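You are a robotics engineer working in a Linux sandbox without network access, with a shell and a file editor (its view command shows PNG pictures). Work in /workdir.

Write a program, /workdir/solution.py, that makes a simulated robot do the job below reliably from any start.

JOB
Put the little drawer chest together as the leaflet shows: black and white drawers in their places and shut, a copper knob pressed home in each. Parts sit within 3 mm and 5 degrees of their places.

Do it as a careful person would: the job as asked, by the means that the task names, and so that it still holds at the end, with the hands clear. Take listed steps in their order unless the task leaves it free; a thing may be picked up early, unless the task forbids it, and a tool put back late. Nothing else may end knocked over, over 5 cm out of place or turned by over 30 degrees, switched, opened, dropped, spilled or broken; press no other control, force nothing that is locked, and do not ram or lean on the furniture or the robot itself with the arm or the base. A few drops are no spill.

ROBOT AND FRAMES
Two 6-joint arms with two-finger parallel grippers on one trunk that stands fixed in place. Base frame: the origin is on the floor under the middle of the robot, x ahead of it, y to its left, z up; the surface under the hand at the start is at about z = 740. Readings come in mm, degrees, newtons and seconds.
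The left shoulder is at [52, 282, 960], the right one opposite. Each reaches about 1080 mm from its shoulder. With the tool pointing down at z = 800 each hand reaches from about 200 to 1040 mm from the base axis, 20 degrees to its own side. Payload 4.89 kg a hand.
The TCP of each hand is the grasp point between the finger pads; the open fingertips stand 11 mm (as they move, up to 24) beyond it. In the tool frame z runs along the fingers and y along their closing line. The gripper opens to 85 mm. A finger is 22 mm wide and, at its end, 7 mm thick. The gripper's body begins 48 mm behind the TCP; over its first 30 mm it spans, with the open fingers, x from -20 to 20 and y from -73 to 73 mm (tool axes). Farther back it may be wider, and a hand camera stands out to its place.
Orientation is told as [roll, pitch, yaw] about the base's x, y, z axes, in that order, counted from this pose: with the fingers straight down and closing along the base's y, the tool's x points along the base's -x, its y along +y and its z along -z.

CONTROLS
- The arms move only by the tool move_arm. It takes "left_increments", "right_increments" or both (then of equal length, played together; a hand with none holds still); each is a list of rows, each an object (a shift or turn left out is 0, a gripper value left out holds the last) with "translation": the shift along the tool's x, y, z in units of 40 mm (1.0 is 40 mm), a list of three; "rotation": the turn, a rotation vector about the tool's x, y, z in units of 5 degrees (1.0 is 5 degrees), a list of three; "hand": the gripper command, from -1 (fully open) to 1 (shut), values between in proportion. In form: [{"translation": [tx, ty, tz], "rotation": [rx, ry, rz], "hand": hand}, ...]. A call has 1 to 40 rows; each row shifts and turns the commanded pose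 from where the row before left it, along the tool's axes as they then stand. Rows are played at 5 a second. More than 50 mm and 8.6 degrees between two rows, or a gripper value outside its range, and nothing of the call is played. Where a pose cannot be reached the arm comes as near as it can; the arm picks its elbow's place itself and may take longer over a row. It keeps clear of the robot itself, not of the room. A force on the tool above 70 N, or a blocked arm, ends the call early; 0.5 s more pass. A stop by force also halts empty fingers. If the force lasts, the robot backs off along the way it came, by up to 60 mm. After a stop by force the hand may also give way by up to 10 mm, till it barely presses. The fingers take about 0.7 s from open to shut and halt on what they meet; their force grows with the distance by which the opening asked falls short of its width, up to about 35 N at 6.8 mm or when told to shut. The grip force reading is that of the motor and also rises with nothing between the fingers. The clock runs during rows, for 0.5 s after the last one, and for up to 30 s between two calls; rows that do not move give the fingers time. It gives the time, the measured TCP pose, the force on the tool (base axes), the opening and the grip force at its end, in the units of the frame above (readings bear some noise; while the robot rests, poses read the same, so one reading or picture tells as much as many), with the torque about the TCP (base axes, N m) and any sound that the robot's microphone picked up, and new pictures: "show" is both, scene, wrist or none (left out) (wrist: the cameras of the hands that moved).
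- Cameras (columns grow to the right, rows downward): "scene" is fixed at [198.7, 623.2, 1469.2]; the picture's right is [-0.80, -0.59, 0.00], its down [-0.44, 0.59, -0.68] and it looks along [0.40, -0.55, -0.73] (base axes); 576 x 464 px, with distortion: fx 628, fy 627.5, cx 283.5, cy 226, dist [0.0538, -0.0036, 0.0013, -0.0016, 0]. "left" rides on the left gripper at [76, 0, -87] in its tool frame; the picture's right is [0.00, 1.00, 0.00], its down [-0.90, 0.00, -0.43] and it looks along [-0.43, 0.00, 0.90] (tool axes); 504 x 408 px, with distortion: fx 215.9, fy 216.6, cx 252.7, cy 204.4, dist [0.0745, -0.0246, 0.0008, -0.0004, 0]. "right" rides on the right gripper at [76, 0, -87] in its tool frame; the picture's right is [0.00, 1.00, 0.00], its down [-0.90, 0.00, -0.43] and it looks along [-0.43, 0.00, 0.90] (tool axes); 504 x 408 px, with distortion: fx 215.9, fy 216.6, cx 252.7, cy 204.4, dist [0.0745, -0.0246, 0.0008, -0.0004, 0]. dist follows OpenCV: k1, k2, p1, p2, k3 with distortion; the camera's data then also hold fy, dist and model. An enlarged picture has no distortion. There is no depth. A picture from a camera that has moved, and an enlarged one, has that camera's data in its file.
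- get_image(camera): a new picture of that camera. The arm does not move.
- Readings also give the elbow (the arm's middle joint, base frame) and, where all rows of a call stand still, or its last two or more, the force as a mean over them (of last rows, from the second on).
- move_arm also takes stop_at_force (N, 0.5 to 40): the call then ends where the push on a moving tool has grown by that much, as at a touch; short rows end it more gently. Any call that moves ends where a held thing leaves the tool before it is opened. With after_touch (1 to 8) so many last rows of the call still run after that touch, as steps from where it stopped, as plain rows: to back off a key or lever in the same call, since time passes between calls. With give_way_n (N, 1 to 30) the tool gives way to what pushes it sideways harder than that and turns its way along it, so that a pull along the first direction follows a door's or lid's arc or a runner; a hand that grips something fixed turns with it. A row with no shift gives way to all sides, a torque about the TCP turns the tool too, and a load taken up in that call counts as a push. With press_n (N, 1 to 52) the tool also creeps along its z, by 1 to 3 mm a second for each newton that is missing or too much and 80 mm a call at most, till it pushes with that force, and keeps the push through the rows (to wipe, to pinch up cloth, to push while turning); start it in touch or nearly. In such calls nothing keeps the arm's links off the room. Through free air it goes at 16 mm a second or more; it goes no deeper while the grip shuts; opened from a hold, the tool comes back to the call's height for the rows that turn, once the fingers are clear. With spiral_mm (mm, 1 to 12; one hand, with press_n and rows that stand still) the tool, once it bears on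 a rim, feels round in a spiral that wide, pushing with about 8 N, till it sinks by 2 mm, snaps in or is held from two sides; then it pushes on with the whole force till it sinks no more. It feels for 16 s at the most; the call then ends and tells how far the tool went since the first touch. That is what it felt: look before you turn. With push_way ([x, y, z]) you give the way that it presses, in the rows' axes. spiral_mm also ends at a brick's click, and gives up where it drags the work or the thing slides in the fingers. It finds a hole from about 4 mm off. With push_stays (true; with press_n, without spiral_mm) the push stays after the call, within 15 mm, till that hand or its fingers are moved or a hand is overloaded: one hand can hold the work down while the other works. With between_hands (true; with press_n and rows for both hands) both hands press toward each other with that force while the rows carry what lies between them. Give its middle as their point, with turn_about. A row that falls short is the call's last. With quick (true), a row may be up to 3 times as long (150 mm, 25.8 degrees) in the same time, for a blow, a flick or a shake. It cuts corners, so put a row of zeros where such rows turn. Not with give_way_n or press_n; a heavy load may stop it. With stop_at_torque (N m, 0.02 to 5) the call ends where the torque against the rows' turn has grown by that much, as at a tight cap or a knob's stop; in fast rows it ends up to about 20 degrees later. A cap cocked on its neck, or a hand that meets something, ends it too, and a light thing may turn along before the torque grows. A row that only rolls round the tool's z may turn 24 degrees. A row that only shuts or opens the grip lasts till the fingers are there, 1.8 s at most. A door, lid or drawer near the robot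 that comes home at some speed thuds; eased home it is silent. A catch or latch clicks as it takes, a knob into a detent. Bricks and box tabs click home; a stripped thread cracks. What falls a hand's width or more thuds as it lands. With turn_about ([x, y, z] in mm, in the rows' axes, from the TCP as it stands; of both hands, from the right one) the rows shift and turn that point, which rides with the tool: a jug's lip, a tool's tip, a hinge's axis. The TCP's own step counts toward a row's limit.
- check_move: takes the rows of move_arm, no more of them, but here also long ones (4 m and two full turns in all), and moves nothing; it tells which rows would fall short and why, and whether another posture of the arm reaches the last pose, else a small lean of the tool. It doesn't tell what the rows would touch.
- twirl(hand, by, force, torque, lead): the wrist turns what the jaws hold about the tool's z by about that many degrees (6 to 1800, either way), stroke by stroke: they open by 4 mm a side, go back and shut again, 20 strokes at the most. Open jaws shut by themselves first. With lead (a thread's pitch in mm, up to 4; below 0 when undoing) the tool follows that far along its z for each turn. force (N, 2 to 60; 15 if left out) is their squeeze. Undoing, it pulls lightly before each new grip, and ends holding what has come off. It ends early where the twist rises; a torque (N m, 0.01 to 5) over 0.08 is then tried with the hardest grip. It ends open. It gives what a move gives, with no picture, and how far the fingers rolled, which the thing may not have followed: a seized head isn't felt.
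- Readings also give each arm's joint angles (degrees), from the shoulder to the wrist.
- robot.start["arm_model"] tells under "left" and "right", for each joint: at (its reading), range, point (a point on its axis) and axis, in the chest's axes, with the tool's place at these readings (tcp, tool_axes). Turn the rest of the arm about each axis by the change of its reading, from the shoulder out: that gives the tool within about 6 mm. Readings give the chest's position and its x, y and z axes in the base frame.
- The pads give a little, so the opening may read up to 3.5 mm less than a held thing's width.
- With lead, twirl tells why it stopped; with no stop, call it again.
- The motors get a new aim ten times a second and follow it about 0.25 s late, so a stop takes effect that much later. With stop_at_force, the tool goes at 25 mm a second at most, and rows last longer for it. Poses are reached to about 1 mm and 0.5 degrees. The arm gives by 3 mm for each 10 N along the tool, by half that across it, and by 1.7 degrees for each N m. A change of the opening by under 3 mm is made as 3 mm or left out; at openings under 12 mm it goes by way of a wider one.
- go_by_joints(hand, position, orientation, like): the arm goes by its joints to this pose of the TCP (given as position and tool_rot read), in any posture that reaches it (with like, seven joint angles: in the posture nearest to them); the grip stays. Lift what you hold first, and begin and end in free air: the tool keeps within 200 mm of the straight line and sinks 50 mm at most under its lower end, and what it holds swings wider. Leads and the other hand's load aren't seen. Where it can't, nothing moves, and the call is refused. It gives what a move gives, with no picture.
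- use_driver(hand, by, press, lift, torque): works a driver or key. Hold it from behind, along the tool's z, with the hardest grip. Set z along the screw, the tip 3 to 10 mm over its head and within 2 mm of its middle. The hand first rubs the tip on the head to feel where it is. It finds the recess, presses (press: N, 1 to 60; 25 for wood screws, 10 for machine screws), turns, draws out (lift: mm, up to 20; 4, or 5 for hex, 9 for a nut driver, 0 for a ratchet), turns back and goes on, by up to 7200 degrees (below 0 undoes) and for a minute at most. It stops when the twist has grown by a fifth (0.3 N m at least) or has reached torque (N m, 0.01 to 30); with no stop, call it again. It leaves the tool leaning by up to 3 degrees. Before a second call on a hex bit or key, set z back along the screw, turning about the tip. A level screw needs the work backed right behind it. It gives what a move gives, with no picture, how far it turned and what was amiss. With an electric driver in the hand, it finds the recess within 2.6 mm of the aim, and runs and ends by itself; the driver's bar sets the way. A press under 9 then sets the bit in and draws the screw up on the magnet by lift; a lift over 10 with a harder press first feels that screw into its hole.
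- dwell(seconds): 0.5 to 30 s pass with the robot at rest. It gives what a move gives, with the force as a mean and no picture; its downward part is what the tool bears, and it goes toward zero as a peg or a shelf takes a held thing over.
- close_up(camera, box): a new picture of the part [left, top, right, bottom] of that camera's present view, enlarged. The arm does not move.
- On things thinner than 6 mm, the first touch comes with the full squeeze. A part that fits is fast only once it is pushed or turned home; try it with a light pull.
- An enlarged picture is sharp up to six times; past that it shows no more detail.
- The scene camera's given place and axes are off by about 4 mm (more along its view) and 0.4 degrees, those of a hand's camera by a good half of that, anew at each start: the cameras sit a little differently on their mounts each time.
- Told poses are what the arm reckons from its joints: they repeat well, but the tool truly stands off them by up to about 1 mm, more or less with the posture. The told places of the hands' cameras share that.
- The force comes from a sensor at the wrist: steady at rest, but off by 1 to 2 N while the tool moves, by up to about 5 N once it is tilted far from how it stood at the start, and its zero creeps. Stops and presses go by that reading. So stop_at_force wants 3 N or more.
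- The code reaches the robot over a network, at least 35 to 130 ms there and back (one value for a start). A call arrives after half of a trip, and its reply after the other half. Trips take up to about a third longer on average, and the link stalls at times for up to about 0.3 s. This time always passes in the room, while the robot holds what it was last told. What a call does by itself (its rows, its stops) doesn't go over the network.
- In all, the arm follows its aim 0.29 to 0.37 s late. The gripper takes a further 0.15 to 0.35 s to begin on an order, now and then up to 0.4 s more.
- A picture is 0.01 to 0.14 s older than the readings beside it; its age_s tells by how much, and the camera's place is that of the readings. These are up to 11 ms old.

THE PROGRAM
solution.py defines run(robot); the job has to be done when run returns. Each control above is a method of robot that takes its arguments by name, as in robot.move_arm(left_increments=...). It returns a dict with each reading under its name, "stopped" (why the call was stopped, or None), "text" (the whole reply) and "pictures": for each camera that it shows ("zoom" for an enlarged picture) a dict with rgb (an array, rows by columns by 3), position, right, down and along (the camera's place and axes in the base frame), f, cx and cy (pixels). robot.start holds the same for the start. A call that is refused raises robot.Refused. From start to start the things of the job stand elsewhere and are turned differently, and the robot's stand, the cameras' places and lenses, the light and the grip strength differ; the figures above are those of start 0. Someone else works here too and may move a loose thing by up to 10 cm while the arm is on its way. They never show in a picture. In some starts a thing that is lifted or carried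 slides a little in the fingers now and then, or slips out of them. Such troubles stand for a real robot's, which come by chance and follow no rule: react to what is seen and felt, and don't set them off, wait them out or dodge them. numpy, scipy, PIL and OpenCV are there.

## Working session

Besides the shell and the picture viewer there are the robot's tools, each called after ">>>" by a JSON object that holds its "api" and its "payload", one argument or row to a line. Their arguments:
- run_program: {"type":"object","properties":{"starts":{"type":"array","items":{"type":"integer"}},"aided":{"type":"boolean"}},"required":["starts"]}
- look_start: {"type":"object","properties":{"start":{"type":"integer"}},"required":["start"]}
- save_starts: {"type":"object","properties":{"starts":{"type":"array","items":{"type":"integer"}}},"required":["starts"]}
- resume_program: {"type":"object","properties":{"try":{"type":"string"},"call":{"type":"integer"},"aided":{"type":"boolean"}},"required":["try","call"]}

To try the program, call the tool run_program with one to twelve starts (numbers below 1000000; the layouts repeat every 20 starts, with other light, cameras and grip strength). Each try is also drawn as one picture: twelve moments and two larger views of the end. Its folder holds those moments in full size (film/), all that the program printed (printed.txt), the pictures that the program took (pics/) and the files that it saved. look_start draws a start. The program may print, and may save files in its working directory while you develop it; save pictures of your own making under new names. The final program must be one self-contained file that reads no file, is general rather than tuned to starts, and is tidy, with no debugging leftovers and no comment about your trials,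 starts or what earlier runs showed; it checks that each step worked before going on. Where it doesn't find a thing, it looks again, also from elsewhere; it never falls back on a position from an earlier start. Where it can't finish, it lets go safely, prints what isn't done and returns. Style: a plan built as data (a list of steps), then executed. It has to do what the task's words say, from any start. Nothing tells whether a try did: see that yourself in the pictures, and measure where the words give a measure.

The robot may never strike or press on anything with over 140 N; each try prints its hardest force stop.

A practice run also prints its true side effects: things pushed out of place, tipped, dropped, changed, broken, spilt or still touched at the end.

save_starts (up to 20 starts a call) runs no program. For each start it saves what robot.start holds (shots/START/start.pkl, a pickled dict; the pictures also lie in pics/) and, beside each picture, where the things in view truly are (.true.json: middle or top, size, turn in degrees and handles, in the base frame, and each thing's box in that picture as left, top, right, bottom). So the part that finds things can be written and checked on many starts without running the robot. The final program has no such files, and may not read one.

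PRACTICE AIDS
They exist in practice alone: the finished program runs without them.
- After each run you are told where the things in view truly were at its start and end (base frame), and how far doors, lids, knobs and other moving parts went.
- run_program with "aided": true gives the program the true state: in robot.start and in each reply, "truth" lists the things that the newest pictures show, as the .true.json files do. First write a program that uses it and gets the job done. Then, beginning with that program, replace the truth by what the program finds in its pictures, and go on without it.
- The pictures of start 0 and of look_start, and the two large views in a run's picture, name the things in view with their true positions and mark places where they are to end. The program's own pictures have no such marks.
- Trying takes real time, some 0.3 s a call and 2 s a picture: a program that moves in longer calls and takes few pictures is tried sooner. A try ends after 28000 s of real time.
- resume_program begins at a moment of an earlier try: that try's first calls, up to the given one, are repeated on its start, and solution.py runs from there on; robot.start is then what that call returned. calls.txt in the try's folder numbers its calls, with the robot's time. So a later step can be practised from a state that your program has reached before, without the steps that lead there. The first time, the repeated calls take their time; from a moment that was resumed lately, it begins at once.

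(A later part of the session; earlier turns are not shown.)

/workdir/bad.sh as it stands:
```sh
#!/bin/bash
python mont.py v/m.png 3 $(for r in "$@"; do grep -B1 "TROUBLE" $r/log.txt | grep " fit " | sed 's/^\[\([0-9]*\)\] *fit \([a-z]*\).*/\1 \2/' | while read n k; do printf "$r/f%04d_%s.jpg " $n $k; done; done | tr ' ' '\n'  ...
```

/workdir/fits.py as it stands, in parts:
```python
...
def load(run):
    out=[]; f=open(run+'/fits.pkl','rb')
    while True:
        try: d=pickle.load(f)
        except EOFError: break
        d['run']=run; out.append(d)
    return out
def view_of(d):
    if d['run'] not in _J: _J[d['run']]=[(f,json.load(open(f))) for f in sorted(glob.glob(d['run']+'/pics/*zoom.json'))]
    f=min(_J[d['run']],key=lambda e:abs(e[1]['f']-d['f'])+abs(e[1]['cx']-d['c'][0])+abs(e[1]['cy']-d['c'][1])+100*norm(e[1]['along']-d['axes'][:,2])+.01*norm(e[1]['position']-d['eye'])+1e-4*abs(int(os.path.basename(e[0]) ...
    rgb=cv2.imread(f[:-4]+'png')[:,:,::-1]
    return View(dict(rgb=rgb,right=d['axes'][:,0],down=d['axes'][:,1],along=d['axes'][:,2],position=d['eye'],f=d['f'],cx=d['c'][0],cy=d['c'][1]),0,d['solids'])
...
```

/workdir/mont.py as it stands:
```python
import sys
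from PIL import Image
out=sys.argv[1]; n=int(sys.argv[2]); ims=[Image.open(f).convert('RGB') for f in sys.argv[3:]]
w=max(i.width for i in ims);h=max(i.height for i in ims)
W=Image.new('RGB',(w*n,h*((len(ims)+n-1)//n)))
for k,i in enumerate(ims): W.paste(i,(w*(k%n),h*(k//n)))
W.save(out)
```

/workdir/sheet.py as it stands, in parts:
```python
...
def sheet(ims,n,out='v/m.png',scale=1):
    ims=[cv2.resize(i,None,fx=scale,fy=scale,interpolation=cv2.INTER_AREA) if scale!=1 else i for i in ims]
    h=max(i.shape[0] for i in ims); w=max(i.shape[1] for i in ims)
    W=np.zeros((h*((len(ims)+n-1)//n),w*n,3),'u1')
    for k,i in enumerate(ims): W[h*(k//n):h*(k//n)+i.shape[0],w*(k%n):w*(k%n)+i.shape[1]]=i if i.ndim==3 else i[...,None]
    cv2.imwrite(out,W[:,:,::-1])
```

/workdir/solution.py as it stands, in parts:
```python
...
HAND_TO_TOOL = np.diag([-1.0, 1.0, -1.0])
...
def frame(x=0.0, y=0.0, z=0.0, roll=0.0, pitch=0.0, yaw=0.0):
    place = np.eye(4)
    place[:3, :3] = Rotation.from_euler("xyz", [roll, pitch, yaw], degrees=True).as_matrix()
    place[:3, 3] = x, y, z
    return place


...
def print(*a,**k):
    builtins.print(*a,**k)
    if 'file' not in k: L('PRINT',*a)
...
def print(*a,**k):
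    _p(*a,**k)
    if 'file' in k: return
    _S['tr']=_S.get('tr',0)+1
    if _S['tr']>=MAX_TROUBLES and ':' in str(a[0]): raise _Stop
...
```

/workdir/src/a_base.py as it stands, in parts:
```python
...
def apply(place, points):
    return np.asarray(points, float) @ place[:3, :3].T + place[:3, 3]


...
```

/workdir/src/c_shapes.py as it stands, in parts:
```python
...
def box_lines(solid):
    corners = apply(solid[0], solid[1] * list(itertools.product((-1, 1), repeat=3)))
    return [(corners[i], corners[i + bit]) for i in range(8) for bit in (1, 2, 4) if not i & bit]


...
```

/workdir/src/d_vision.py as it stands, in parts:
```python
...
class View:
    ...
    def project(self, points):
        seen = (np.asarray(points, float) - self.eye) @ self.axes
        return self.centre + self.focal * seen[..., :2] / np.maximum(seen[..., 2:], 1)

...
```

>>> {"api": "run_program", "payload": {
  "starts": [1,4],
  "aided": true
}}

```text
start 1: the program ran to its end; ended at 1281 s after 690 calls; force stops 0; side effects: none; picture: runs/021_start1/film.png
truly, at the start (base frame, mm): chest frame middle [554.0, 46.0, 798.0], turned 58.0 degrees; black mini drawer middle [438.0, 297.0, 762.0], turned -52.0 degrees; white mini drawer middle [609.0, 215.0, 762.0], turned -112.0 degrees; white mini drawer middle [525.0, -106.0, 762.0], turned -96.0 degrees; black mini drawer middle [474.0, -227.0, 762.0], turned -97.0 degrees; copper knob middle [747.0, 150.0, 750.0], turned 143.0 degrees; copper knob middle [543.0, -321.0, 750.0], turned -179.0 degrees; copper knob middle [715.0, -22.0, 750.0], turned -83.0 degrees; copper knob middle [748.0, -131.0, 750.0], turned -173.0 degrees; steel ball middle [702.0, -501.0, 762.0], turned 90.0 degrees;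 steel ball middle [748.0, -501.0, 762.0], turned 90.0 degrees; steel ball middle [702.0, -547.0, 762.0], turned 90.0 degrees; knob block middle [690.0, -200.0, 748.0], turned -90.0 degrees; steel ball middle [748.0, -547.0, 762.0], turned 90.0 degrees; steel ball middle [702.0, -593.0, 762.0], turned 90.0 degrees; ball cage middle [560.0, -560.0, 752.0], turned -80.0 degrees
truly, at the end (base frame, mm): chest frame middle [699.0, 65.0, 798.0], turned -83.0 degrees; black mini drawer middle [690.0, 95.0, 782.0], turned -83.0 degrees; white mini drawer middle [690.0, 95.0, 828.0], turned -83.0 degrees; white mini drawer middle [697.0, 33.0, 782.0], turned -83.0 degrees; black mini drawer middle [697.0, 34.0, 828.0], turned -83.0 degrees; copper knob middle [645.0, 27.0, 781.0], turned -85.0 degrees; copper knob middle [637.0, 88.0, 781.0], turned -89.0 degrees; copper knob middle [633.0, 88.0, 826.0], turned 121.0 degrees; knob block middle [690.0, -200.0, 748.0], turned -90.0 degrees; drawer chest leaflet middle [894.0, 31.0, 873.0], turned -90.0 degrees
put in the bottom right drawer: the chest is not where it was expected
put in the bottom right drawer: the drawer has slid in the fingers
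put in the top right drawer: the chest is not where it was expected
stand the chest facing the robot: no hand can turn the chest
DEBUG STOP

start 4: the program ran to its end; ended at 1632 s after 883 calls; force stops 0; side effects: none; picture: runs/021_start4/film.png
truly, at the start (base frame, mm): chest frame middle [746.0, 135.0, 798.0], turned 96.0 degrees; black mini drawer middle [664.0, 290.0, 762.0], turned -99.0 degrees; white mini drawer middle [537.0, 136.0, 762.0], turned -73.0 degrees; white mini drawer middle [505.0, -30.0, 762.0], turned -58.0 degrees; black mini drawer middle [500.0, -142.0, 762.0], turned -108.0 degrees; copper knob middle [654.0, -220.0, 750.0], turned -50.0 degrees; copper knob middle [660.0, -139.0, 750.0], turned -38.0 degrees; copper knob middle [613.0, -304.0, 750.0], turned -153.0 degrees; copper knob middle [597.0, -86.0, 750.0], turned -8.0 degrees; knob block middle [740.0, -200.0, 748.0], turned -90.0 degrees; steel ball middle [752.0, -501.0, 762.0], turned 90.0 degrees; steel ball middle [798.0, -501.0, 762.0], turned 90.0 degrees; steel ball middle [752.0, -547.0, 762.0], turned 90.0 degrees; ball cage middle [610.0, -560.0, 752.0], turned -80.0 degrees; steel ball middle [798.0, -547.0, 762.0], turned 90.0 degrees; drawer chest leaflet middle [935.0, -3.0, 873.0], turned -88.0 degrees
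truly, at the end (base frame, mm): chest frame middle [663.0, 134.0, 798.0], turned -90.0 degrees; black mini drawer middle [656.0, 164.0, 782.0], turned -89.0 degrees; white mini drawer middle [657.0, 102.0, 782.0], turned -90.0 degrees; white mini drawer middle [658.0, 164.0, 828.0], turned -90.0 degrees; black mini drawer middle [657.0, 103.0, 828.0], turned -89.0 degrees; copper knob middle [482.0, 275.0, 749.0], turned 167.0 degrees; copper knob middle [604.0, 102.0, 781.0], turned 96.0 degrees; copper knob middle [603.0, 164.0, 781.0], turned 164.0 degrees; knob block middle [740.0, -200.0, 748.0], turned -90.0 degrees; drawer chest leaflet middle [935.0, -3.0, 873.0], turned -88.0 degrees
stand the chest facing the robot: no hand can turn the chest
stand the chest facing the robot: no hand can turn the chest
stand the chest facing the robot: no hand can turn the chest
press the top left knob home: the knob is not where it was expected
DEBUG STOP
```

```bash
cd /workdir && cat > lg.sh <<'EOF'
#!/bin/bash
# lg.sh run from to : compact log between call numbers
awk -v A=$2 -v B=$3 '{n=substr($1,2)+0} n>=A && n<=B' runs/$1/log.txt | sed "s/\[\?['\"]stopped in row \([0-9]*\) ([a-z]* hand): the force on the tool changed.*/STOP \1/; s/  */ /g; s/stop_at_force/saf/" | cut -c1-${4:-170}
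EOF
chmod +x lg.sh; grep -n "insert_knob\|press_knob\|state\|PRINT\|guide_chest\|relocate" runs/021_start4/log.txt | cut -d: -f2- | cut -c1-150
```

```text
[39] relocate   t 72.0
[57] guide_chest [620. 130. 740.   0.   0.   0.] t 103.9
[109]   state [(-0.2, None, False)]
[147]   state [(-0.2, None, False), (3.7, None, False)]
[159]   state [(-0.2, None, False), (0.2, None, False)]
[201]   state [(-0.2, None, False), (0.2, None, False), (1.2, None, False)]
[241]   state [(-0.2, None, False), (0.2, None, False), (1.2, None, False), (-0.8, None, False)]
[241] insert_knob bottom left t 425.3
[282]   state [(-0.3, 0.6, True), (0.2, None, False), (1.2, None, False), (-0.8, None, False)]
[282] insert_knob bottom right t 497.7
[326]   state [(-0.3, 0.6, True), (-0.4, 0.0, True), (1.2, None, False), (-0.8, None, False)]
[326] insert_knob top left t 575.4
[370]   state [(-0.3, 0.6, True), (-0.4, 0.0, True), (-0.1, 4.3, False), (-0.8, None, False)]
[370] press_knob top left t 654.0
[404]   state [(-0.3, 0.6, True), (-0.4, 0.0, True), (-0.3, 3.6, np.False_), (-0.8, None, False)]
[404] press_knob top left t 714.0
[438]   state [(-0.3, 0.6, True), (-0.4, 0.0, True), (-0.4, 3.7, np.False_), (-0.8, None, False)]
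[438] guide_chest [620. 130. 740.   0.   0.   0.] t 774.4
[438] TROUBLE in guide_chest no hand can turn the chest
[438] PRINT stand the chest facing the robot: no hand can turn the chest
[466] guide_chest [620. 130. 740.   0.   0.   0.] t 837.4
[478] press_knob top left t 858.2
[512]   state [(-0.3, 0.6, True), (-0.4, 0.0, True), (-0.5, 3.8, np.False_), (-0.8, None, False)]
[512] press_knob top left t 928.3
[541]   state [(-0.3, 0.6, True), (-0.4, 0.0, True), (-0.8, 4.3, np.False_), (-0.8, None, False)]
[541] press_knob top left t 981.1
[574]   state [(-0.3, 0.6, True), (-0.4, 0.0, True), (-0.4, 4.0, np.False_), (-0.8, None, False)]
[574] press_knob top left t 1039.0
[608]   state [(-0.3, 0.6, True), (-0.4, 0.0, True), (-0.5, 4.3, np.False_), (-0.8, None, False)]
[608] guide_chest [620. 130. 740.   0.   0.   0.] t 1098.1
[608] TROUBLE in guide_chest no hand can turn the chest
[608] PRINT stand the chest facing the robot: no hand can turn the chest
[636] guide_chest [620. 130. 740.   0.   0.   0.] t 1160.3
[648] press_knob top left t 1180.9
[681]   state [(-0.3, 0.6, True), (-0.4, 0.0, True), (-0.4, 4.4, np.False_), (-0.8, None, False)]
[681] press_knob top left t 1250.0
[712]   state [(-0.3, 0.6, True), (-0.4, 0.0, True), (-0.8, 4.8, np.False_), (-0.8, None, False)]
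[712] press_knob top left t 1304.9
[743]   state [(-0.3, 0.6, True), (-0.4, 0.0, True), (-0.7, 5.0, np.False_), (-0.8, None, False)]
[743] press_knob top left t 1360.3
[777]   state [(-0.3, 0.6, True), (-0.4, 0.0, True), (-0.6, 5.5, np.False_), (-0.8, None, False)]
[777] guide_chest [620. 130. 740.   0.   0.   0.] t 1421.2
[777] TROUBLE in guide_chest no hand can turn the chest
[777] PRINT stand the chest facing the robot: no hand can turn the chest
[805] guide_chest [620. 130. 740.   0.   0.   0.] t 1484.0
[817] press_knob top left t 1504.5
[851]   state [(-0.3, 0.6, True), (-0.4, 0.0, True), (-0.4, 5.9, np.False_), (-0.8, None, False)]
[851] press_knob top left t 1573.4
[883] TROUBLE in press_knob the knob is not where it was expected
[883] PRINT press the top left knob home: the knob is not where it was expected
```

```bash
cd /workdir && grep -n "insert_knob\|press_knob\|state\|PRINT\|guide_chest\|relocate" runs/021_start1/log.txt | cut -d: -f2- | cut -c1-150
```

```text
[39] guide_chest [560.  50. 740.   0.   0.   0.] t 71.0
[92]   state [(0.2, None, False)]
[116] PRINT put in the bottom right drawer: the chest is not where it was expected
[176] PRINT put in the bottom right drawer: the drawer has slid in the fingers
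[257]   state [(0.2, None, False), (1.4, None, False)]
[298]   state [(0.2, None, False), (1.4, None, False), (1.1, None, False)]
[325] PRINT put in the top right drawer: the chest is not where it was expected
[405]   state [(0.2, None, False), (1.4, None, False), (1.1, None, False), (1.4, None, False)]
[405] insert_knob bottom left t 747.4
[405] relocate   t 747.4
[426]   state [(0.2, None, False), (1.4, None, False), (1.1, None, False), (1.4, None, False)]
[426] insert_knob bottom left t 781.3
[469]   state [(-0.1, 1.5, True), (1.4, None, False), (1.1, None, False), (1.4, None, False)]
[469] insert_knob bottom right t 862.6
[469] relocate   t 862.6
[488]   state [(-0.1, 1.5, True), (1.4, None, False), (1.1, None, False), (1.4, None, False)]
[488] insert_knob bottom right t 904.2
[533]   state [(-0.1, 1.5, True), (0.0, 0.1, True), (1.1, None, False), (1.4, None, False)]
[533] insert_knob top left t 995.6
[533] relocate   t 995.6
[551]   state [(-0.1, 1.5, True), (0.0, 0.1, True), (1.1, None, False), (1.4, None, False)]
[551] insert_knob top left t 1029.8
[595]   state [(-0.1, 1.5, True), (0.0, 0.1, True), (-0.0, 3.9, False), (1.4, None, False)]
[595] press_knob top left t 1109.8
[626]   state [(-0.1, 1.5, True), (0.0, 0.1, True), (-1.8, 4.2, np.False_), (1.4, None, False)]
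[626] press_knob top left t 1166.5
[659]   state [(-0.1, 1.5, True), (0.0, 0.1, True), (0.2, 4.4, np.False_), (1.4, None, False)]
[659] press_knob top left t 1224.9
[690]   state [(-0.1, 1.5, True), (0.0, 0.1, True), (0.2, 4.8, np.False_), (1.4, None, False)]
[690] guide_chest [620.  70. 740.   0.   0.   0.] t 1279.8
[690] TROUBLE in guide_chest no hand can turn the chest
[690] PRINT stand the chest facing the robot: no hand can turn the chest
```

```bash
cd /workdir && ./lg.sh 021_start4 255 440 | grep -v "^\[.*fit chest"; echo; ./lg.sh 021_start1 440 630 | grep "mv r {'saf': \(24\|30\|12\)\|knob" | grep -v HELD
```

```text
[255] fit knob HELD 0.79 [597.2 -84.8 762.5 -0.4 0.2 -8. ] d [ 0.2 0.1 -0.6 0.1 0. ] err [0.2 0.2 0.5]
[257] fit knob HELD 0.76 [531.4 162.4 782.3 0.2 -0.4 -0.8] d [-0. -0.1 0.1 -0.1 -0.1] err [0.4 0.4 0.3]
[257] place_backstop bottom left t 448.9
[262] mv l {'saf': 7} [707.5 162.1 794.5] [-0.1 15.1 -0.4] F [-0.2 0.1 -0.7] gap 40.2 []
[265] fit knob HELD 0.78 [555.8 163.2 781.8 -0.2 0.1 -0.3] d [ 0. 0. -0. 0.1 0. ] err [0.8 0.2 0.8]
[270] mv r {'saf': 24} [568.6 162.5 800. ] [ 0.1 -19.5 -0.6] F [-1.8 -0.2 -1.2] gap 19.9 ['heard: snap', STOP 30
[281] fit drawer 0.85 [637.1 162.2 760.9 0.1 -0. -0.6] d err [1.1 0.2 0.9]
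[282] fit knob 0.79 [584.1 163. 781.6 0.1 -0.1 -0.4] d [ 3.4 0.2 0.6 -0.1 0.2] err [1.1 1. 0.6]
[282] state [(-0.3, 0.6, True), (0.2, None, False), (1.2, None, False), (-0.8, None, False)]
[282] insert_knob bottom right t 497.7
[286] fit drawer 0.86 [635.7 101.1 760.7 -0. 0.8 -0.9] d err [-0. 1.1 0.7]
[286] pick_up right knob[ 659. -139.] [-16. 0. 18.7 0. -20. 0. ] t 500.9
[290] fit knob 0.80 [ 660.6 -139.3 750.3 0. -0. -38.1] d [ 1.3 0.8 0.3 -0. 0.2] err [ 0.6 -0.3 0.3]
[292] mv r {'saf': 7} [ 647.2 -129.9 769. ] [ 0.1 -20.1 -38.3] F [-1. 0.2 -0.5] gap 40.2 []
[293] fit knob 0.84 [ 660.4 -139.2 750.7 -0. -0. -38. ] d [-0.2 -0. 0.7 -0. 0.1] err [ 0.4 -0.2 0.7]
[296] fit knob HELD 0.77 [ 659.9 -140.2 763.2 0.1 -0. -38.3] d [ 0.5 0.1 -0.6 -0. -0.1] err [-0.1 -0.2 1.2]
[298] fit knob HELD 0.77 [538.3 102.7 781.1 -0. -0.1 -0.5] d [ 0.1 -0. -0. -0. 0.1] err [ 0.3 -0.3 0.1]
[298] place_backstop bottom right t 522.6
[303] mv l {'saf': 7} [714.7 99.4 795.2] [ 0.1 14.9 -0.6] F [ 0. 0.8 -1. ] gap 40.2 []
[309] fit knob HELD 0.73 [562.9 102.3 781.2 -0.1 0.1 -1. ] d [ 0.1 0. -0.1 0.1 0.1] err [0.9 0.3 0.2]
[314] mv r {'saf': 24} [576.1 102. 800. ] [ -0.1 -19.5 -0.7] F [-1.5 0.5 -0.3] gap 19.9 ['heard: snap', STOP 30
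[325] fit drawer 0.85 [644.6 101.6 760.6 0. 0.6 -0.8] d err [0.8 0.6 0.6]
[326] fit knob 0.83 [592.3 102. 780.9 -0. 0.1 -1. ] d [ 4. -0.3 -0.3 -0.5 -0.2] err [ 0.3 -0. -0.1]
[326] state [(-0.3, 0.6, True), (-0.4, 0.0, True), (1.2, None, False), (-0.8, None, False)]
[326] insert_knob top left t 575.4
[330] fit drawer 0.85 [643.3 164.1 807.8 0.1 0.9 -0.7] d err [-1.4 1. 1.8]
[330] pick_up right knob[ 652. -220.] [-16. 0. 18.7 0. -20. 0. ] t 578.6
[334] fit knob 0.80 [ 654.2 -220.3 750.5 0. -0. -50.4] d [ 1.4 1.1 0.5 -0. 0. ] err [ 0.2 -0.3 0.5]
[336] mv r {'saf': 7} [ 644.4 -208. 769.7] [ 0.2 -20. -50.6] F [-1.2 0.1 -0.5] gap 40.2 []
[337] fit knob 0.83 [ 653.7 -220.4 750.5 -0. 0. -50.5] d [-0.1 -0.5 0.5 0. -0.1] err [-0.3 -0.4 0.5]
[340] fit knob HELD 0.76 [ 654.4 -220.2 762.4 0.2 0. -50.4] d [ 0.4 0.2 -0.5 -0. 0.1] err [ 0.4 -0.2 0.4]
[342] fit knob HELD 0.73 [545.4 165.5 826.4 -0.4 0.5 -0.6] d [ 0. 0. -0.2 0.4 0.2] err [0.4 0.5 0.4]
[342] place_backstop top left t 602.2
[347] mv l {'saf': 7} [724.8 162.4 841.6] [-0.2 14.8 -0.9] F [-0.8 0.9 -0.5] gap 39.8 []
[353] fit knob HELD 0.73 [571.2 165.3 829.9 0.3 -0.4 -0.9] d [-0.3 -0.1 0.2 -0.2 0.1] err [0.2 0.3 0.9]
[358] mv r {'saf': 24} [582.3 164.6 848.6] [ 0. -19.6 -1.2] F [-2.2 -0.3 -0.3] gap 19.9 STOP 28
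[369] fit drawer 0.87 [654.3 164.4 807. 0.1 -0.1 -0.5] d err [0.3 0.4 1. ]
[370] fit knob 0.79 [597.5 165.2 828.4 0.1 3.7 -1.1] d [-0.3 0.3 1.5 3.7 -0.6] err [0.5 0.2 0.4]
[370] state [(-0.3, 0.6, True), (-0.4, 0.0, True), (-0.1, 4.3, False), (-0.8, None, False)]
[370] press_knob top left t 654.0
[374] fit drawer 0.87 [654.2 164.4 807.1 0.1 -0.1 -0.4] d err [0.2 0.4 1.1]
[375] fit knob 0.81 [597.3 165.2 828.5 0.1 3.7 -1.1] d [-0.3 0.4 1.5 3.7 -0.7] err [0.3 0.2 0.5]
[377] place_backstop top left t 661.7
[382] mv l {'saf': 7} [734.4 162.8 839.6] [-0.2 14.8 -0.8] F [-0.3 0.8 -0.8] gap 40.6 []
[391] mv r {'saf': 30} [573.8 166.5 842.7] [ -0.2 -26.9 -0.6] F [-3.1 0.1 0.7] gap 0.0 STOP 25
[392] mv r {'saf': 12} [577.6 165.8 843.1] [ 0.1 -27.3 -0.6] F [-3.8 -0.9 0.6] gap 0.0 STOP 9
[393] mv r {'saf': 12} [581.5 165.9 843.3] [ -0.1 -27.5 -0.4] F [-2.1 -0.1 0.3] gap 0.0 STOP 10
[403] fit drawer 0.85 [674.3 165.4 807.3 0.1 -0.1 -0.1] d err [0.3 0.3 1.3]
[404] fit knob 0.82 [618.2 165.7 827.8 0.1 0.8 -0.7] d [ 0.4 0.4 0.6 0.9 -0.7] err [0.2 0.7 0.8]
[404] state [(-0.3, 0.6, True), (-0.4, 0.0, True), (-0.3, 3.6, np.False_), (-0.8, None, False)]
[404] press_knob top left t 714.0
[408] fit drawer 0.86 [674.4 165.4 806.9 0.1 -0. -0. ] d err [0.4 0.4 0.9]
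[409] fit knob 0.82 [618. 165.8 827.6 0.1 0.8 -0.7] d [ 0.1 0.4 0.7 0.8 -0.6] err [-0. 0.8 0.6]
[411] place_backstop top left t 721.6
[416] mv l {'saf': 7} [754.7 163.5 839.7] [ 0.2 14.9 -0.2] F [ 0.2 1.1 -0.7] gap 40.2 []
[425] mv r {'saf': 30} [592.8 167.7 842.6] [ -0.3 -27.7 0.1] F [-3.9 0. 0.5] gap 0.0 STOP 24
[426] mv r {'saf': 12} [596.1 167.1 842.8] [ -0.3 -28.4 0.1] F [-2.5 -0.6 0.7] gap 0.0 STOP 9
[427] mv r {'saf': 12} [600.6 167. 842.5] [ -0.3 -28.2 0.1] F [-2.4 -0.5 0.8] gap 0.0 STOP 10
[437] fit drawer 0.85 [693.3 165.7 807.1 0. -0.1 0.1] d err [0.2 0.6 1.1]
[438] fit knob 0.84 [637. 165.9 827.1 0. -1.1 -0.6] d [ 0.3 0.4 0.1 -0.9 -0.7] err [1. 0.9 0.1]
[438] state [(-0.3, 0.6, True), (-0.4, 0.0, True), (-0.4, 3.7, np.False_), (-0.8, None, False)]
[438] guide_chest [620. 130. 740. 0. 0. 0.] t 774.4
[438] TROUBLE in guide_chest no hand can turn the chest
[438] PRINT stand the chest facing the robot: no hand can turn the chest
[438] lift_hands t 774.4

[457] mv r {'saf': 24} [546.3 78.3 799.3] [ 0. -19.7 4.7] F [-3.3 1.2 1. ] gap 19.7 ['heard: snap', STOP 29
[469] fit knob 0.78 [560.4 79. 780.9 -0. -2.9 4.6] d [ 2.5 0. 0.2 -3.5 -0.2] err [-0.6 -0. 0.9]
[469] insert_knob bottom right t 862.6
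[469] pick_up left knob[747. 150.] [ -7.5 0. 16.4 0. 0. 180. ] t 862.6
[474] fit knob 0.80 [747.1 150. 750.6 0. 0. 142.7] d [ 0. -0.2 0.6 0. -0.3] err [0.1 0. 0.6]
[477] fit knob 0.82 [747.2 150.3 751. 0. -0. 143. ] d [ 0.1 -0.3 1. -0. 0.3] err [0.2 0.3 1. ]
[488] fit knob 0.82 [504.3 182.8 750.2 -0. -0. -0.1] d [-0.4 -1.7 0.2 -0. -0.2] err [ 0.3 -0.2 0.2]
[488] insert_knob bottom right t 904.2
[495] pick_up right knob[504. 183.] [-16. 0. 18.7 0. -20. 0. ] t 924.9
[499] fit knob 0.80 [504.7 183. 749.8 0. -0. 0.4] d [ 0.3 0.2 -0.2 -0. 0.4] err [ 0.7 0. -0.2]
[502] fit knob 0.83 [504.7 183.2 749.6 0. 0. 0.4] d [ 0.1 0.2 -0.4 0. 0. ] err [ 0.7 0.2 -0.4]
[521] mv r {'saf': 24} [559.1 18.4 799.8] [ 0.2 -19.2 4.5] F [-2.2 -0.7 2.3] gap 19.7 ['heard: snap', STOP 29
[533] fit knob 0.78 [575.1 19. 780.2 0. -0. 3.9] d [ 3.9 -0.3 -0.3 -0.7 -0.9] err [ 1.1 -0. -0.8]
[533] insert_knob top left t 995.6
[533] pick_up right knob[ 748. -130.] [ -7.5 0. 16.4 0. 0. 180. ] t 995.6
[537] fit knob 0.79 [ 748.5 -131.2 750.2 0. -0. -172.5] d [-0.2 0.9 0.2 -0. -0.2] err [ 0.5 -0.2 0.2]
[540] fit knob 0.75 [ 748.9 -131.3 750.3 0. -0. -172.5] d [-0.4 0.2 0.3 -0. -0. ] err [ 0.9 -0.3 0.3]
[551] fit knob 0.82 [ 604.5 -140. 750.2 0. 0. 0.2] d [ 0.5 -1.1 0.2 0. 0.3] err [ 1.5 -1. 0.2]
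[551] insert_knob top left t 1029.8
[555] pick_up right knob[ 604. -140.] [-16. 0. 18.7 0. -20. 0. ] t 1037.5
[559] fit knob 0.79 [ 603.5 -138.5 749.9 0. -0. 0.1] d [-1. 1.5 -0.1 -0. -0. ] err [ 0.5 0.5 -0.1]
[562] fit knob 0.84 [ 603.6 -138.5 750.1 0. 0. 0.2] d [0. 0. 0.1 0. 0.1] err [0.6 0.5 0.1]
[583] mv r {'saf': 24} [560.2 80.9 846. ] [ 0.3 -19.8 4.8] F [-0.4 0.2 0.3] gap 19.7 STOP 27
[595] fit knob 0.77 [575.1 81.9 826.6 -0. -0.2 4.2] d [ 0.1 0.2 0.5 -0.1 -0.9] err [ 1.1 -0.1 -0.4]
[595] press_knob top left t 1109.8
[600] fit knob 0.79 [575.4 82.2 826.2 0. -0. 4.7] d [-0.4 0.5 0.5 -0.2 -0.4] err [ 1.4 0.2 -0.8]
[613] mv r {'saf': 30} [550.9 80.6 839.5] [ 0. -27.5 5.3] F [-2.8 0.5 0.8] gap 0.0 STOP 23
[614] mv r {'saf': 12} [555.3 80.3 840.3] [ 0.2 -27.6 5.2] F [-3.5 -0.2 0.8] gap 0.0 STOP 9
[615] mv r {'saf': 12} [559.9 81.1 840.2] [ 0. -27.8 5.1] F [-2. 0.4 1.3] gap 0.0 STOP 10
[626] fit knob 0.79 [595.3 84.2 826. 0.1 -2.3 5.3] d [-0.2 0.1 -0.3 -2.2 -0.4] err [ 0.3 0.2 -0. ]
[626] press_knob top left t 1166.5
```

```bash
cd /workdir && python mont.py v/m.png 3 $(ls runs/021_start4/f03[5-9]*_knob.jpg runs/021_start4/f04[0-3]*_knob.jpg | head -6); grep -h "" runs/021_start4/calls.txt | sed -n '352,404p' | cut -c1-160
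```

```text
352 624.0 s move_arm
353 624.1 s close_up
354 625.8 s move_arm
355 627.0 s move_arm
356 628.3 s move_arm
357 629.6 s move_arm
358 635.7 s move_arm
359 636.8 s dwell
360 638.0 s move_arm
361 640.1 s move_arm
362 641.8 s move_arm
363 644.4 s move_arm
364 645.9 s move_arm
365 650.8 s move_arm
366 653.1 s move_arm
367 654.0 s move_arm
368 654.1 s close_up
369 654.3 s close_up
370 654.7 s close_up
371 656.4 s move_arm
372 657.3 s move_arm
373 657.3 s close_up
374 657.6 s close_up
375 658.1 s close_up
376 660.8 s move_arm
377 661.7 s move_arm
378 663.1 s move_arm
379 664.6 s move_arm
380 670.3 s move_arm
381 670.4 s close_up
382 675.6 s move_arm
383 677.5 s move_arm
384 678.8 s move_arm
385 680.1 s move_arm
386 681.4 s move_arm
387 683.3 s move_arm
388 684.6 s move_arm
389 685.9 s move_arm
390 687.1 s move_arm
391 692.6 s move_arm
392 695.0 s move_arm
393 697.4 s move_arm
394 698.5 s dwell
395 700.6 s move_arm
396 702.3 s move_arm
397 704.8 s move_arm
398 706.5 s move_arm
399 711.4 s move_arm
400 713.1 s move_arm
401 714.0 s move_arm
402 714.1 s close_up
403 714.3 s close_up
404 714.6 s close_up
```

View /workdir/v/m.png

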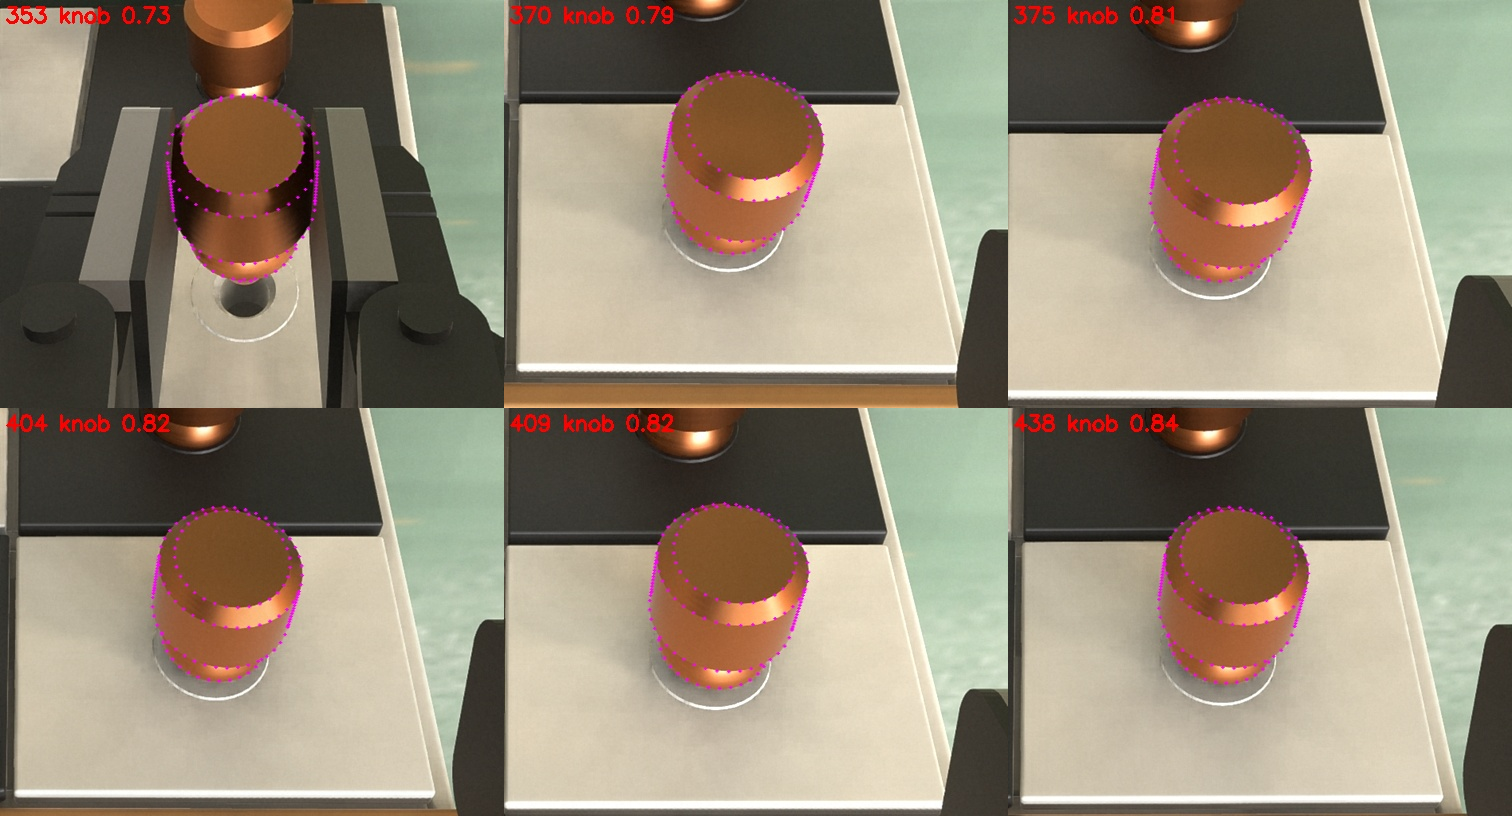

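```bash
cd /workdir && cat > exp.sh <<'EOF'
#!/bin/bash
# exp.sh file : solution.py = library + experiment
cd /workdir; cat src/[a-w]_*.py $1 > solution.py; python -m py_compile solution.py
EOF
chmod +x exp.sh; cat > /tmp/x1.py <<'EOF'
np.set_printoptions(precision=1,suppress=True,linewidth=200)
def run(robot):
    def show(tag,r):
        print(tag,'t',r['t'],'R',np.array(r['right_position']),np.array(r['right_tool_rot']),np.array(r['right_ft_force']),'L',np.array(r['left_position']),np.array(r['left_tool_rot']),np.array(r['left_ft_force']),[l[:300] for l in r['text'].split('\n') if l and not l.startswith(('left','right','chest','t:'))])
    r=robot.start; show('start',r)
    P=frame(*r['right_position'],*r['right_tool_rot'])
    way=(HAND_TO_TOOL@P[:3,:3].T@[1,0,0]).tolist()
    for f in (10,20,30,40,50):
        r=robot.move_arm(right_increments=[{}]*8,press_n=f,push_way=way); show(f,r)
        if 'snap' in r['text']: break
    r=robot.dwell(seconds=0.5); show('dwell',r)
    for i in range(4):
        r=robot.move_arm(right_increments=[{'translation':(-np.array(way)*2/40).tolist()}]*5); show('back',r)
EOF
./exp.sh /tmp/x1.py
```

```text
(no output)
```

>>> {"api": "resume_program", "payload": {
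  "try": "021_start4",
  "call": 390,
  "aided": true
}}

```text
start 4: the program ran to its end; ended at 704 s after 9 calls; force stops 0; side effects: dc case is still touched; picture: runs/022_start4/film.png
truly, at the start (base frame, mm): chest frame middle [746.0, 135.0, 798.0], turned 96.0 degrees; black mini drawer middle [664.0, 290.0, 762.0], turned -99.0 degrees; white mini drawer middle [537.0, 136.0, 762.0], turned -73.0 degrees; white mini drawer middle [505.0, -30.0, 762.0], turned -58.0 degrees; black mini drawer middle [500.0, -142.0, 762.0], turned -108.0 degrees; copper knob middle [654.0, -220.0, 750.0], turned -50.0 degrees; copper knob middle [660.0, -139.0, 750.0], turned -38.0 degrees; copper knob middle [613.0, -304.0, 750.0], turned -153.0 degrees; copper knob middle [597.0, -86.0, 750.0], turned -8.0 degrees; knob block middle [740.0, -200.0, 748.0], turned -90.0 degrees; steel ball middle [752.0, -501.0, 762.0], turned 90.0 degrees; steel ball middle [798.0, -501.0, 762.0], turned 90.0 degrees; steel ball middle [752.0, -547.0, 762.0], turned 90.0 degrees; ball cage middle [610.0, -560.0, 752.0], turned -80.0 degrees; steel ball middle [798.0, -547.0, 762.0], turned 90.0 degrees; drawer chest leaflet middle [935.0, -3.0, 873.0], turned -88.0 degrees
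truly, at the end (base frame, mm): chest frame middle [660.0, 133.0, 798.0], turned -90.0 degrees; black mini drawer middle [654.0, 164.0, 782.0], turned -90.0 degrees; white mini drawer middle [654.0, 102.0, 782.0], turned -90.0 degrees; white mini drawer middle [655.0, 165.0, 828.0], turned -90.0 degrees; black mini drawer middle [654.0, 103.0, 828.0], turned -90.0 degrees; copper knob middle [602.0, 165.0, 827.0], turned 90.0 degrees; copper knob middle [601.0, 102.0, 781.0], turned 98.0 degrees; copper knob middle [601.0, 164.0, 781.0], turned 156.0 degrees; drawer chest leaflet middle [935.0, -3.0, 873.0], turned -88.0 degrees; knob block middle [740.0, -200.0, 748.0], turned -90.0 degrees
start t 687.1 R [559.  165.7 844.8] [  0.1 -27.7  -0.9] [-1.2 -0.5  0.6] L [724.5 163.2 840.5] [-0.2 14.8 -0.3] [-0.1  0.7 -0.8] []
10 t 689.4 R [563.8 166.2 845. ] [  0.  -27.5  -0.8] [-7.9 -0.9  1.1] L [725.5 163.4 841. ] [-0.2 14.5 -0.5] [ 5.3  0.7 -2. ] []
20 t 691.8 R [568.7 166.6 844. ] [  0.  -27.   -0.7] [-18.   -0.2   1.5] L [729.3 163.8 841.9] [-0.3 14.1 -0.4] [15.7  0.4 -4. ] []
30 t 694.1 R [573.1 167.3 843.2] [  0.  -26.4  -0.6] [-28.5   0.1   0.6] L [732.6 164.1 842.7] [-0.1 13.4 -0.2] [26.5  0.8 -4.4] []
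40 t 696.4 R [579.8 167.4 842.8] [ -0.2 -26.   -0.5] [-36.8  -1.6   0.7] L [735.3 165.  843.9] [-0.2 12.9 -0.7] [34.4  2.3 -3.8] ['heard: snap']
dwell t 697.5 R [579.8 167.4 842.7] [ -0.2 -26.   -0.5] [-36.8  -1.5   0.9] L [735.3 165.  843.9] [-0.2 12.9 -0.7] [34.4  2.2 -3.6] []
back t 699.1 R [575.3 166.7 843.2] [ -0.1 -26.7  -0.7] [-24.   -2.1   0.8] L [731.8 164.5 842.4] [-0.2 13.6 -0.6] [22.9  2.7 -3.8] []
back t 700.8 R [569.7 166.2 843.6] [ -0.1 -27.3  -0.8] [-9.5 -1.4  0.4] L [727.  164.1 841.4] [-0.2 14.6 -0.6] [ 9.1  1.9 -2.2] []
back t 702.5 R [562.6 166.4 843.8] [  0.1 -27.8  -0.9] [-1.5 -0.2  0.6] L [724.  163.6 841. ] [-0.2 15.2 -0.4] [ 1.1  1.5 -0.4] []
back t 704.2 R [552.6 166.8 843.9] [  0.1 -27.8  -0.9] [-1.6 -0.4  0.3] L [724.  163.6 840.9] [-0.2 15.2 -0.4] [ 0.8  1.2 -0.8] []
```

```bash
cd /workdir && ./lg.sh 021_start1 92 117; echo ...; ./lg.sh 021_start1 160 177; echo ...; ./lg.sh 021_start1 298 326; ./lg.sh 021_start1 345 362 | grep "fit chest" | head -2; ./bad.sh runs/021_start1
```

```text
[92] fit drawer 0.84 [560.2 80.1 760.3 0. 0.3 -0.9] d err [0.3 0.1 0.3]
[92] state [(0.2, None, False)]
[92] insert_drawer bottom right t 170.6
[95] fit chest 0.85 [564.4 49.7 740.2 -0. 0. -0.8] d [0. 0.1 0.2 0. 0.1] err [0.4 0.7 0.2]
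[95] pick_up right drawer[ 525. -105.] [-21.4 0. 32.1 0. -25. 0. ] t 173.5
[99] fit drawer 0.84 [ 525.1 -105.8 741. -0. -0. -5.7] d [ 0.1 -0.3 1. -0. 0.1] err [0.1 0.2 1. ]
[101] mv r {'saf': 7} [ 503.4 -104.4 772.5] [ 0.1 -24.9 -6.1] F [-0.9 0. 1.8] gap 73.9 []
[102] fit drawer 0.77 [ 525.3 -105.8 740.6 0. 0. -5.8] d [ 0.2 -0.1 0.6 0. -0.1] err [0.3 0.2 0.6]
[105] fit drawer HELD 0.80 [ 525.4 -106.5 753. 0. 0.1 -5.8] d [0.6 0.1 0.3 0.2 0.3] err [0.5 0.4 1. ]
[107] fit drawer HELD 0.81 [447.8 19.8 759.6 0.1 0.3 -0.6] d [-0. 0. -0. 0. 0.] err [0.9 0.8 0.6]
[109] fit drawer HELD 0.81 [455.5 20.6 761. -0.2 -0.4 -0.6] d [-0. -0. 0. -0. -0.] err [0.3 0.7 1. ]
[114] mv r {'saf': 7} [469.9 19.4 791.7] [ -0.2 -25.3 -0.8] F [-0.6 -0.1 1. ] gap 56.4 []
[115] fit chest 0.30 [562.4 49.8 739.7 -0. 0. -0.6] d [-2. 0.1 -0.5 -0. 0.2] err [-23.6 -0.2 -0.3]
[116] TROUBLE in insert_drawer the chest is not where it was expected
[116] PRINT put in the bottom right drawer: the chest is not where it was expected
[116] empty_hands t 206.9
[117] fit drawer HELD 0.80 [426.2 20.3 758.8 -0.2 2.3 -0.7] d [-0.5 -0. -1.9 2.1 -0.2] err [1.1 0.4 0.8]
[117] put_down right [ 430. -115. 740. 0. 0. 0.] t 206.9
...
[161] fit chest 0.84 [586.2 50.3 740. -0. 0. 3.4] d [-0.1 -0.1 0. 0. 0.2] err [0.2 0.3 0. ]
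[161] pick_up right drawer[ 430. -114.] [-21.4 0. 32.1 0. -25. 0. ] t 300.8
[165] fit drawer 0.81 [ 429.9 -114.1 741. 0. -0. 0.1] d [ 0. -0.2 1. -0. 0.1] err [-0.1 -0.1 1. ]
[167] mv r {'saf': 7} [ 407.5 -114. 773.2] [ -0.3 -24.6 0.4] F [-0.1 0.1 1.5] gap 74.4 []
[168] fit drawer 0.80 [ 430.1 -114.2 740.7 -0. 0. 0.1] d [ 0.2 -0.1 0.7 0. 0.1] err [ 0.1 -0.2 0.7]
[170] mv r {'saf': 7} [ 407.8 -114.2 773.4] [ -0.1 -25.1 -0.1] F [-0.6 0.4 1.1] gap 74.4 []
[171] fit drawer 0.79 [ 430.3 -114.1 740.7 -0. 0. 0.1] d [ 0.2 0. 0.7 0. -0. ] err [ 0.3 -0.1 0.7]
[174] fit drawer HELD 0.79 [ 431. -113.8 752.2 -0. 0.1 0. ] d [0.4 0.1 0.3 0.1 0.2] err [0. 0.2 0.2]
[176] fit drawer HELD 0.75 [464.7 12.3 749.3 -0.1 -0.6 3.4] d [ -6.6 -0. -11. -0.3 -0.1] err [0.5 0.3 0.2]
[176] TROUBLE in insert_drawer the drawer has slid in the fingers
[176] PRINT put in the bottom right drawer: the drawer has slid in the fingers
[176] empty_hands t 322.6
[177] fit drawer HELD 0.83 [464.7 12.3 749.3 -0.1 -0.6 3.4] d [ 0.1 -0. 0. -0. -0. ] err [0.5 0.3 0.3]
[177] put_down right [ 455. -115. 740. 0. 0. 0.] t 322.6
...
[298] fit drawer 0.88 [583.4 81.1 806.3 0. 1.1 2.6] d err [-0.2 0.1 0.3]
[298] state [(0.2, None, False), (1.4, None, False), (1.1, None, False)]
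[298] insert_drawer top right t 543.7
[302] fit chest 0.81 [590.3 51.1 740.2 -0. 0. 2.8] d [-0.1 0.2 0.2 0. 0.2] err [0.3 1.1 0.2]
[302] pick_up right drawer[ 473. -227.] [-21.4 0. 32.1 0. -25. 0. ] t 559.8
[306] fit drawer 0.86 [ 474. -226.3 740.8 -0. 0. -7. ] d [0.5 0.7 0.8 0. 0. ] err [-0. 0.7 0.8]
[308] mv r {'saf': 7} [ 452.7 -222.6 772.7] [ 0.3 -24.8 -7.4] F [-0.7 0.4 1.6] gap 73.9 []
[309] fit drawer 0.77 [ 474. -226.5 740.5 0. 0. -7. ] d [ 0.1 -0.2 0.5 0. -0. ] err [0. 0.5 0.5]
[312] fit drawer HELD 0.66 [ 474.5 -225.2 751.9 0.2 0.1 -7.4] d [ 0.7 -0.1 0.6 0. -0.1] err [ 0.5 -0.3 -0.1]
[314] fit drawer HELD 0.69 [474.6 13.8 805.8 -0.1 0. 2.9] d [-0.2 -0. 0.1 0.1 -0. ] err [ 0.6 -0.1 -0.2]
[316] fit drawer HELD 0.69 [483.3 14.6 807.1 -0.4 -0.1 3. ] d [ 0.1 -0.1 0. -0.1 0. ] err [0.3 0.8 0.1]
[321] mv r {'saf': 7} [497.8 15.6 839.3] [ 0. -25. 3.] F [-0.8 0.5 2. ] gap 56.4 []
[322] fit chest 0.91 [591.6 50.8 740.1 0. 0. 2.6] d [ 1.4 -0.4 -0.1 0. -0.2] err [ 0.6 -0.2 0.1]
[323] mv r {'saf': 7} [519.2 16.7 839.4] [ 0.1 -24.7 2.5] F [-3.3 0.7 4.4] gap 56.4 []
[324] fit chest 0.34 [593.3 51.6 742. -0. 0. 3. ] d [3.1 0.4 1.8 0. 0.2] err [-16.7 -0.4 2. ]
[325] TROUBLE in insert_drawer the chest is not where it was expected
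[325] PRINT put in the top right drawer: the chest is not where it was expected
[325] empty_hands t 597.3
[326] fit drawer HELD 0.70 [477.3 14.3 803.2 0.4 -4.6 2.6] d [ 1. 0.1 -2.4 -4.7 0.1] err [0.5 0.1 0.1]
[326] put_down right [ 480. -115. 740. 0. 0. 0.] t 597.3
[345] fit chest 0.96 [ 608.9 52.8 740.6 0. 0. -176.7] d err [-0.1 0.8 0.6]
```

View /workdir/v/m.png

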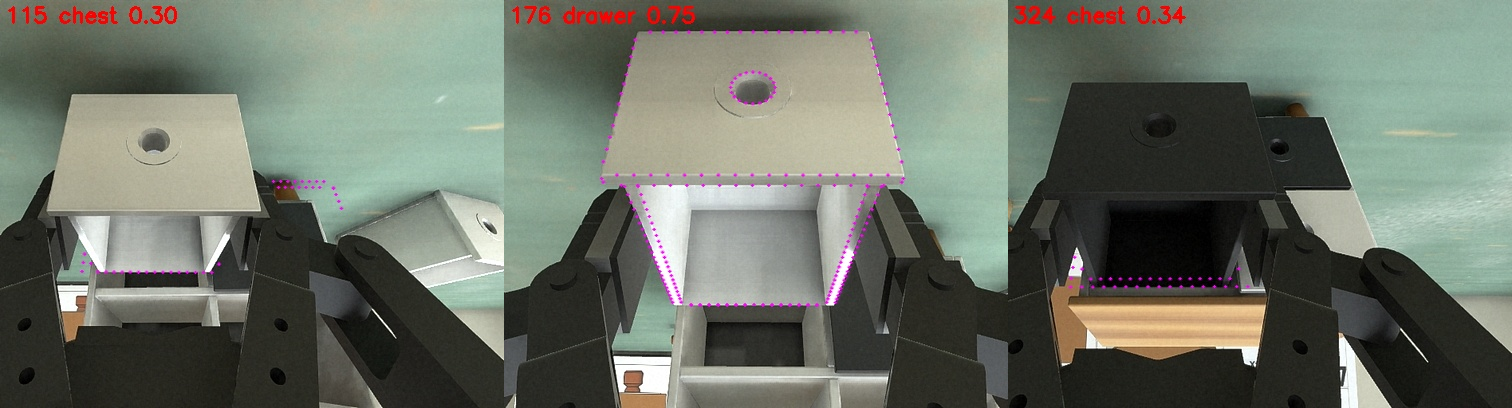

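```bash
cd /workdir && cat fits.py; cat > t9.py <<'EOF'
from fits import *
ims=[]
for run,n in (('021_start1',115),('021_start1',324),('021_start1',322),('021_start4',353)):
  d=[d for d in load('runs/'+run) if d['n']==n][0]
  v=view_of(d); im=v.rgb.astype('u1').copy()
  body=d['solids'][8][0]; hand=body@inv(frame(0,0,62.5))
  for z,c in ((45,(255,0,0)),(55,(0,255,0)),(65,(0,0,255)),(75,(255,255,0))):
    p=v.project(apply(hand,[(-19,-40,z),(-19,40,z)])); cv2.line(im,tuple(p[0].astype(int)),tuple(p[1].astype(int)),c,1)
  for s in d['solids'][:8]:
    for a,b in box_lines(s):
      p=v.project([a,b]); cv2.line(im,tuple(p[0].astype(int)),tuple(p[1].astype(int)),(255,0,255),1)
  ims.append(np.uint8(255*(im/255)**.7))
sheet(ims,2)
EOF
python t9.py
```

```text
from dev import *
import pickle,os,json
_J={}
def load(run):
    out=[]; f=open(run+'/fits.pkl','rb')
    while True:
        try: d=pickle.load(f)
        except EOFError: break
        d['run']=run; out.append(d)
    return out
def view_of(d):
    if d['run'] not in _J: _J[d['run']]=[(f,json.load(open(f))) for f in sorted(glob.glob(d['run']+'/pics/*zoom.json'))]
    f=min(_J[d['run']],key=lambda e:abs(e[1]['f']-d['f'])+abs(e[1]['cx']-d['c'][0])+abs(e[1]['cy']-d['c'][1])+100*norm(e[1]['along']-d['axes'][:,2])+.01*norm(e[1]['position']-d['eye'])+1e-4*abs(int(os.path.basename(e[0]).split('_')[0])-d['n']))[0]
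    rgb=cv2.imread(f[:-4]+'png')[:,:,::-1]
    return View(dict(rgb=rgb,right=d['axes'][:,0],down=d['axes'][:,1],along=d['axes'][:,2],position=d['eye'],f=d['f'],cx=d['c'][0],cy=d['c'][1]),0,d['solids'])
def refit(d,v=None):
    v=v or view_of(d); t=Thing(d['kind'],d['place'])
    return max((v.fit(t.edges,g,d['span'],d['solids']) for g in d['guesses']),key=lambda f:f[1])
```

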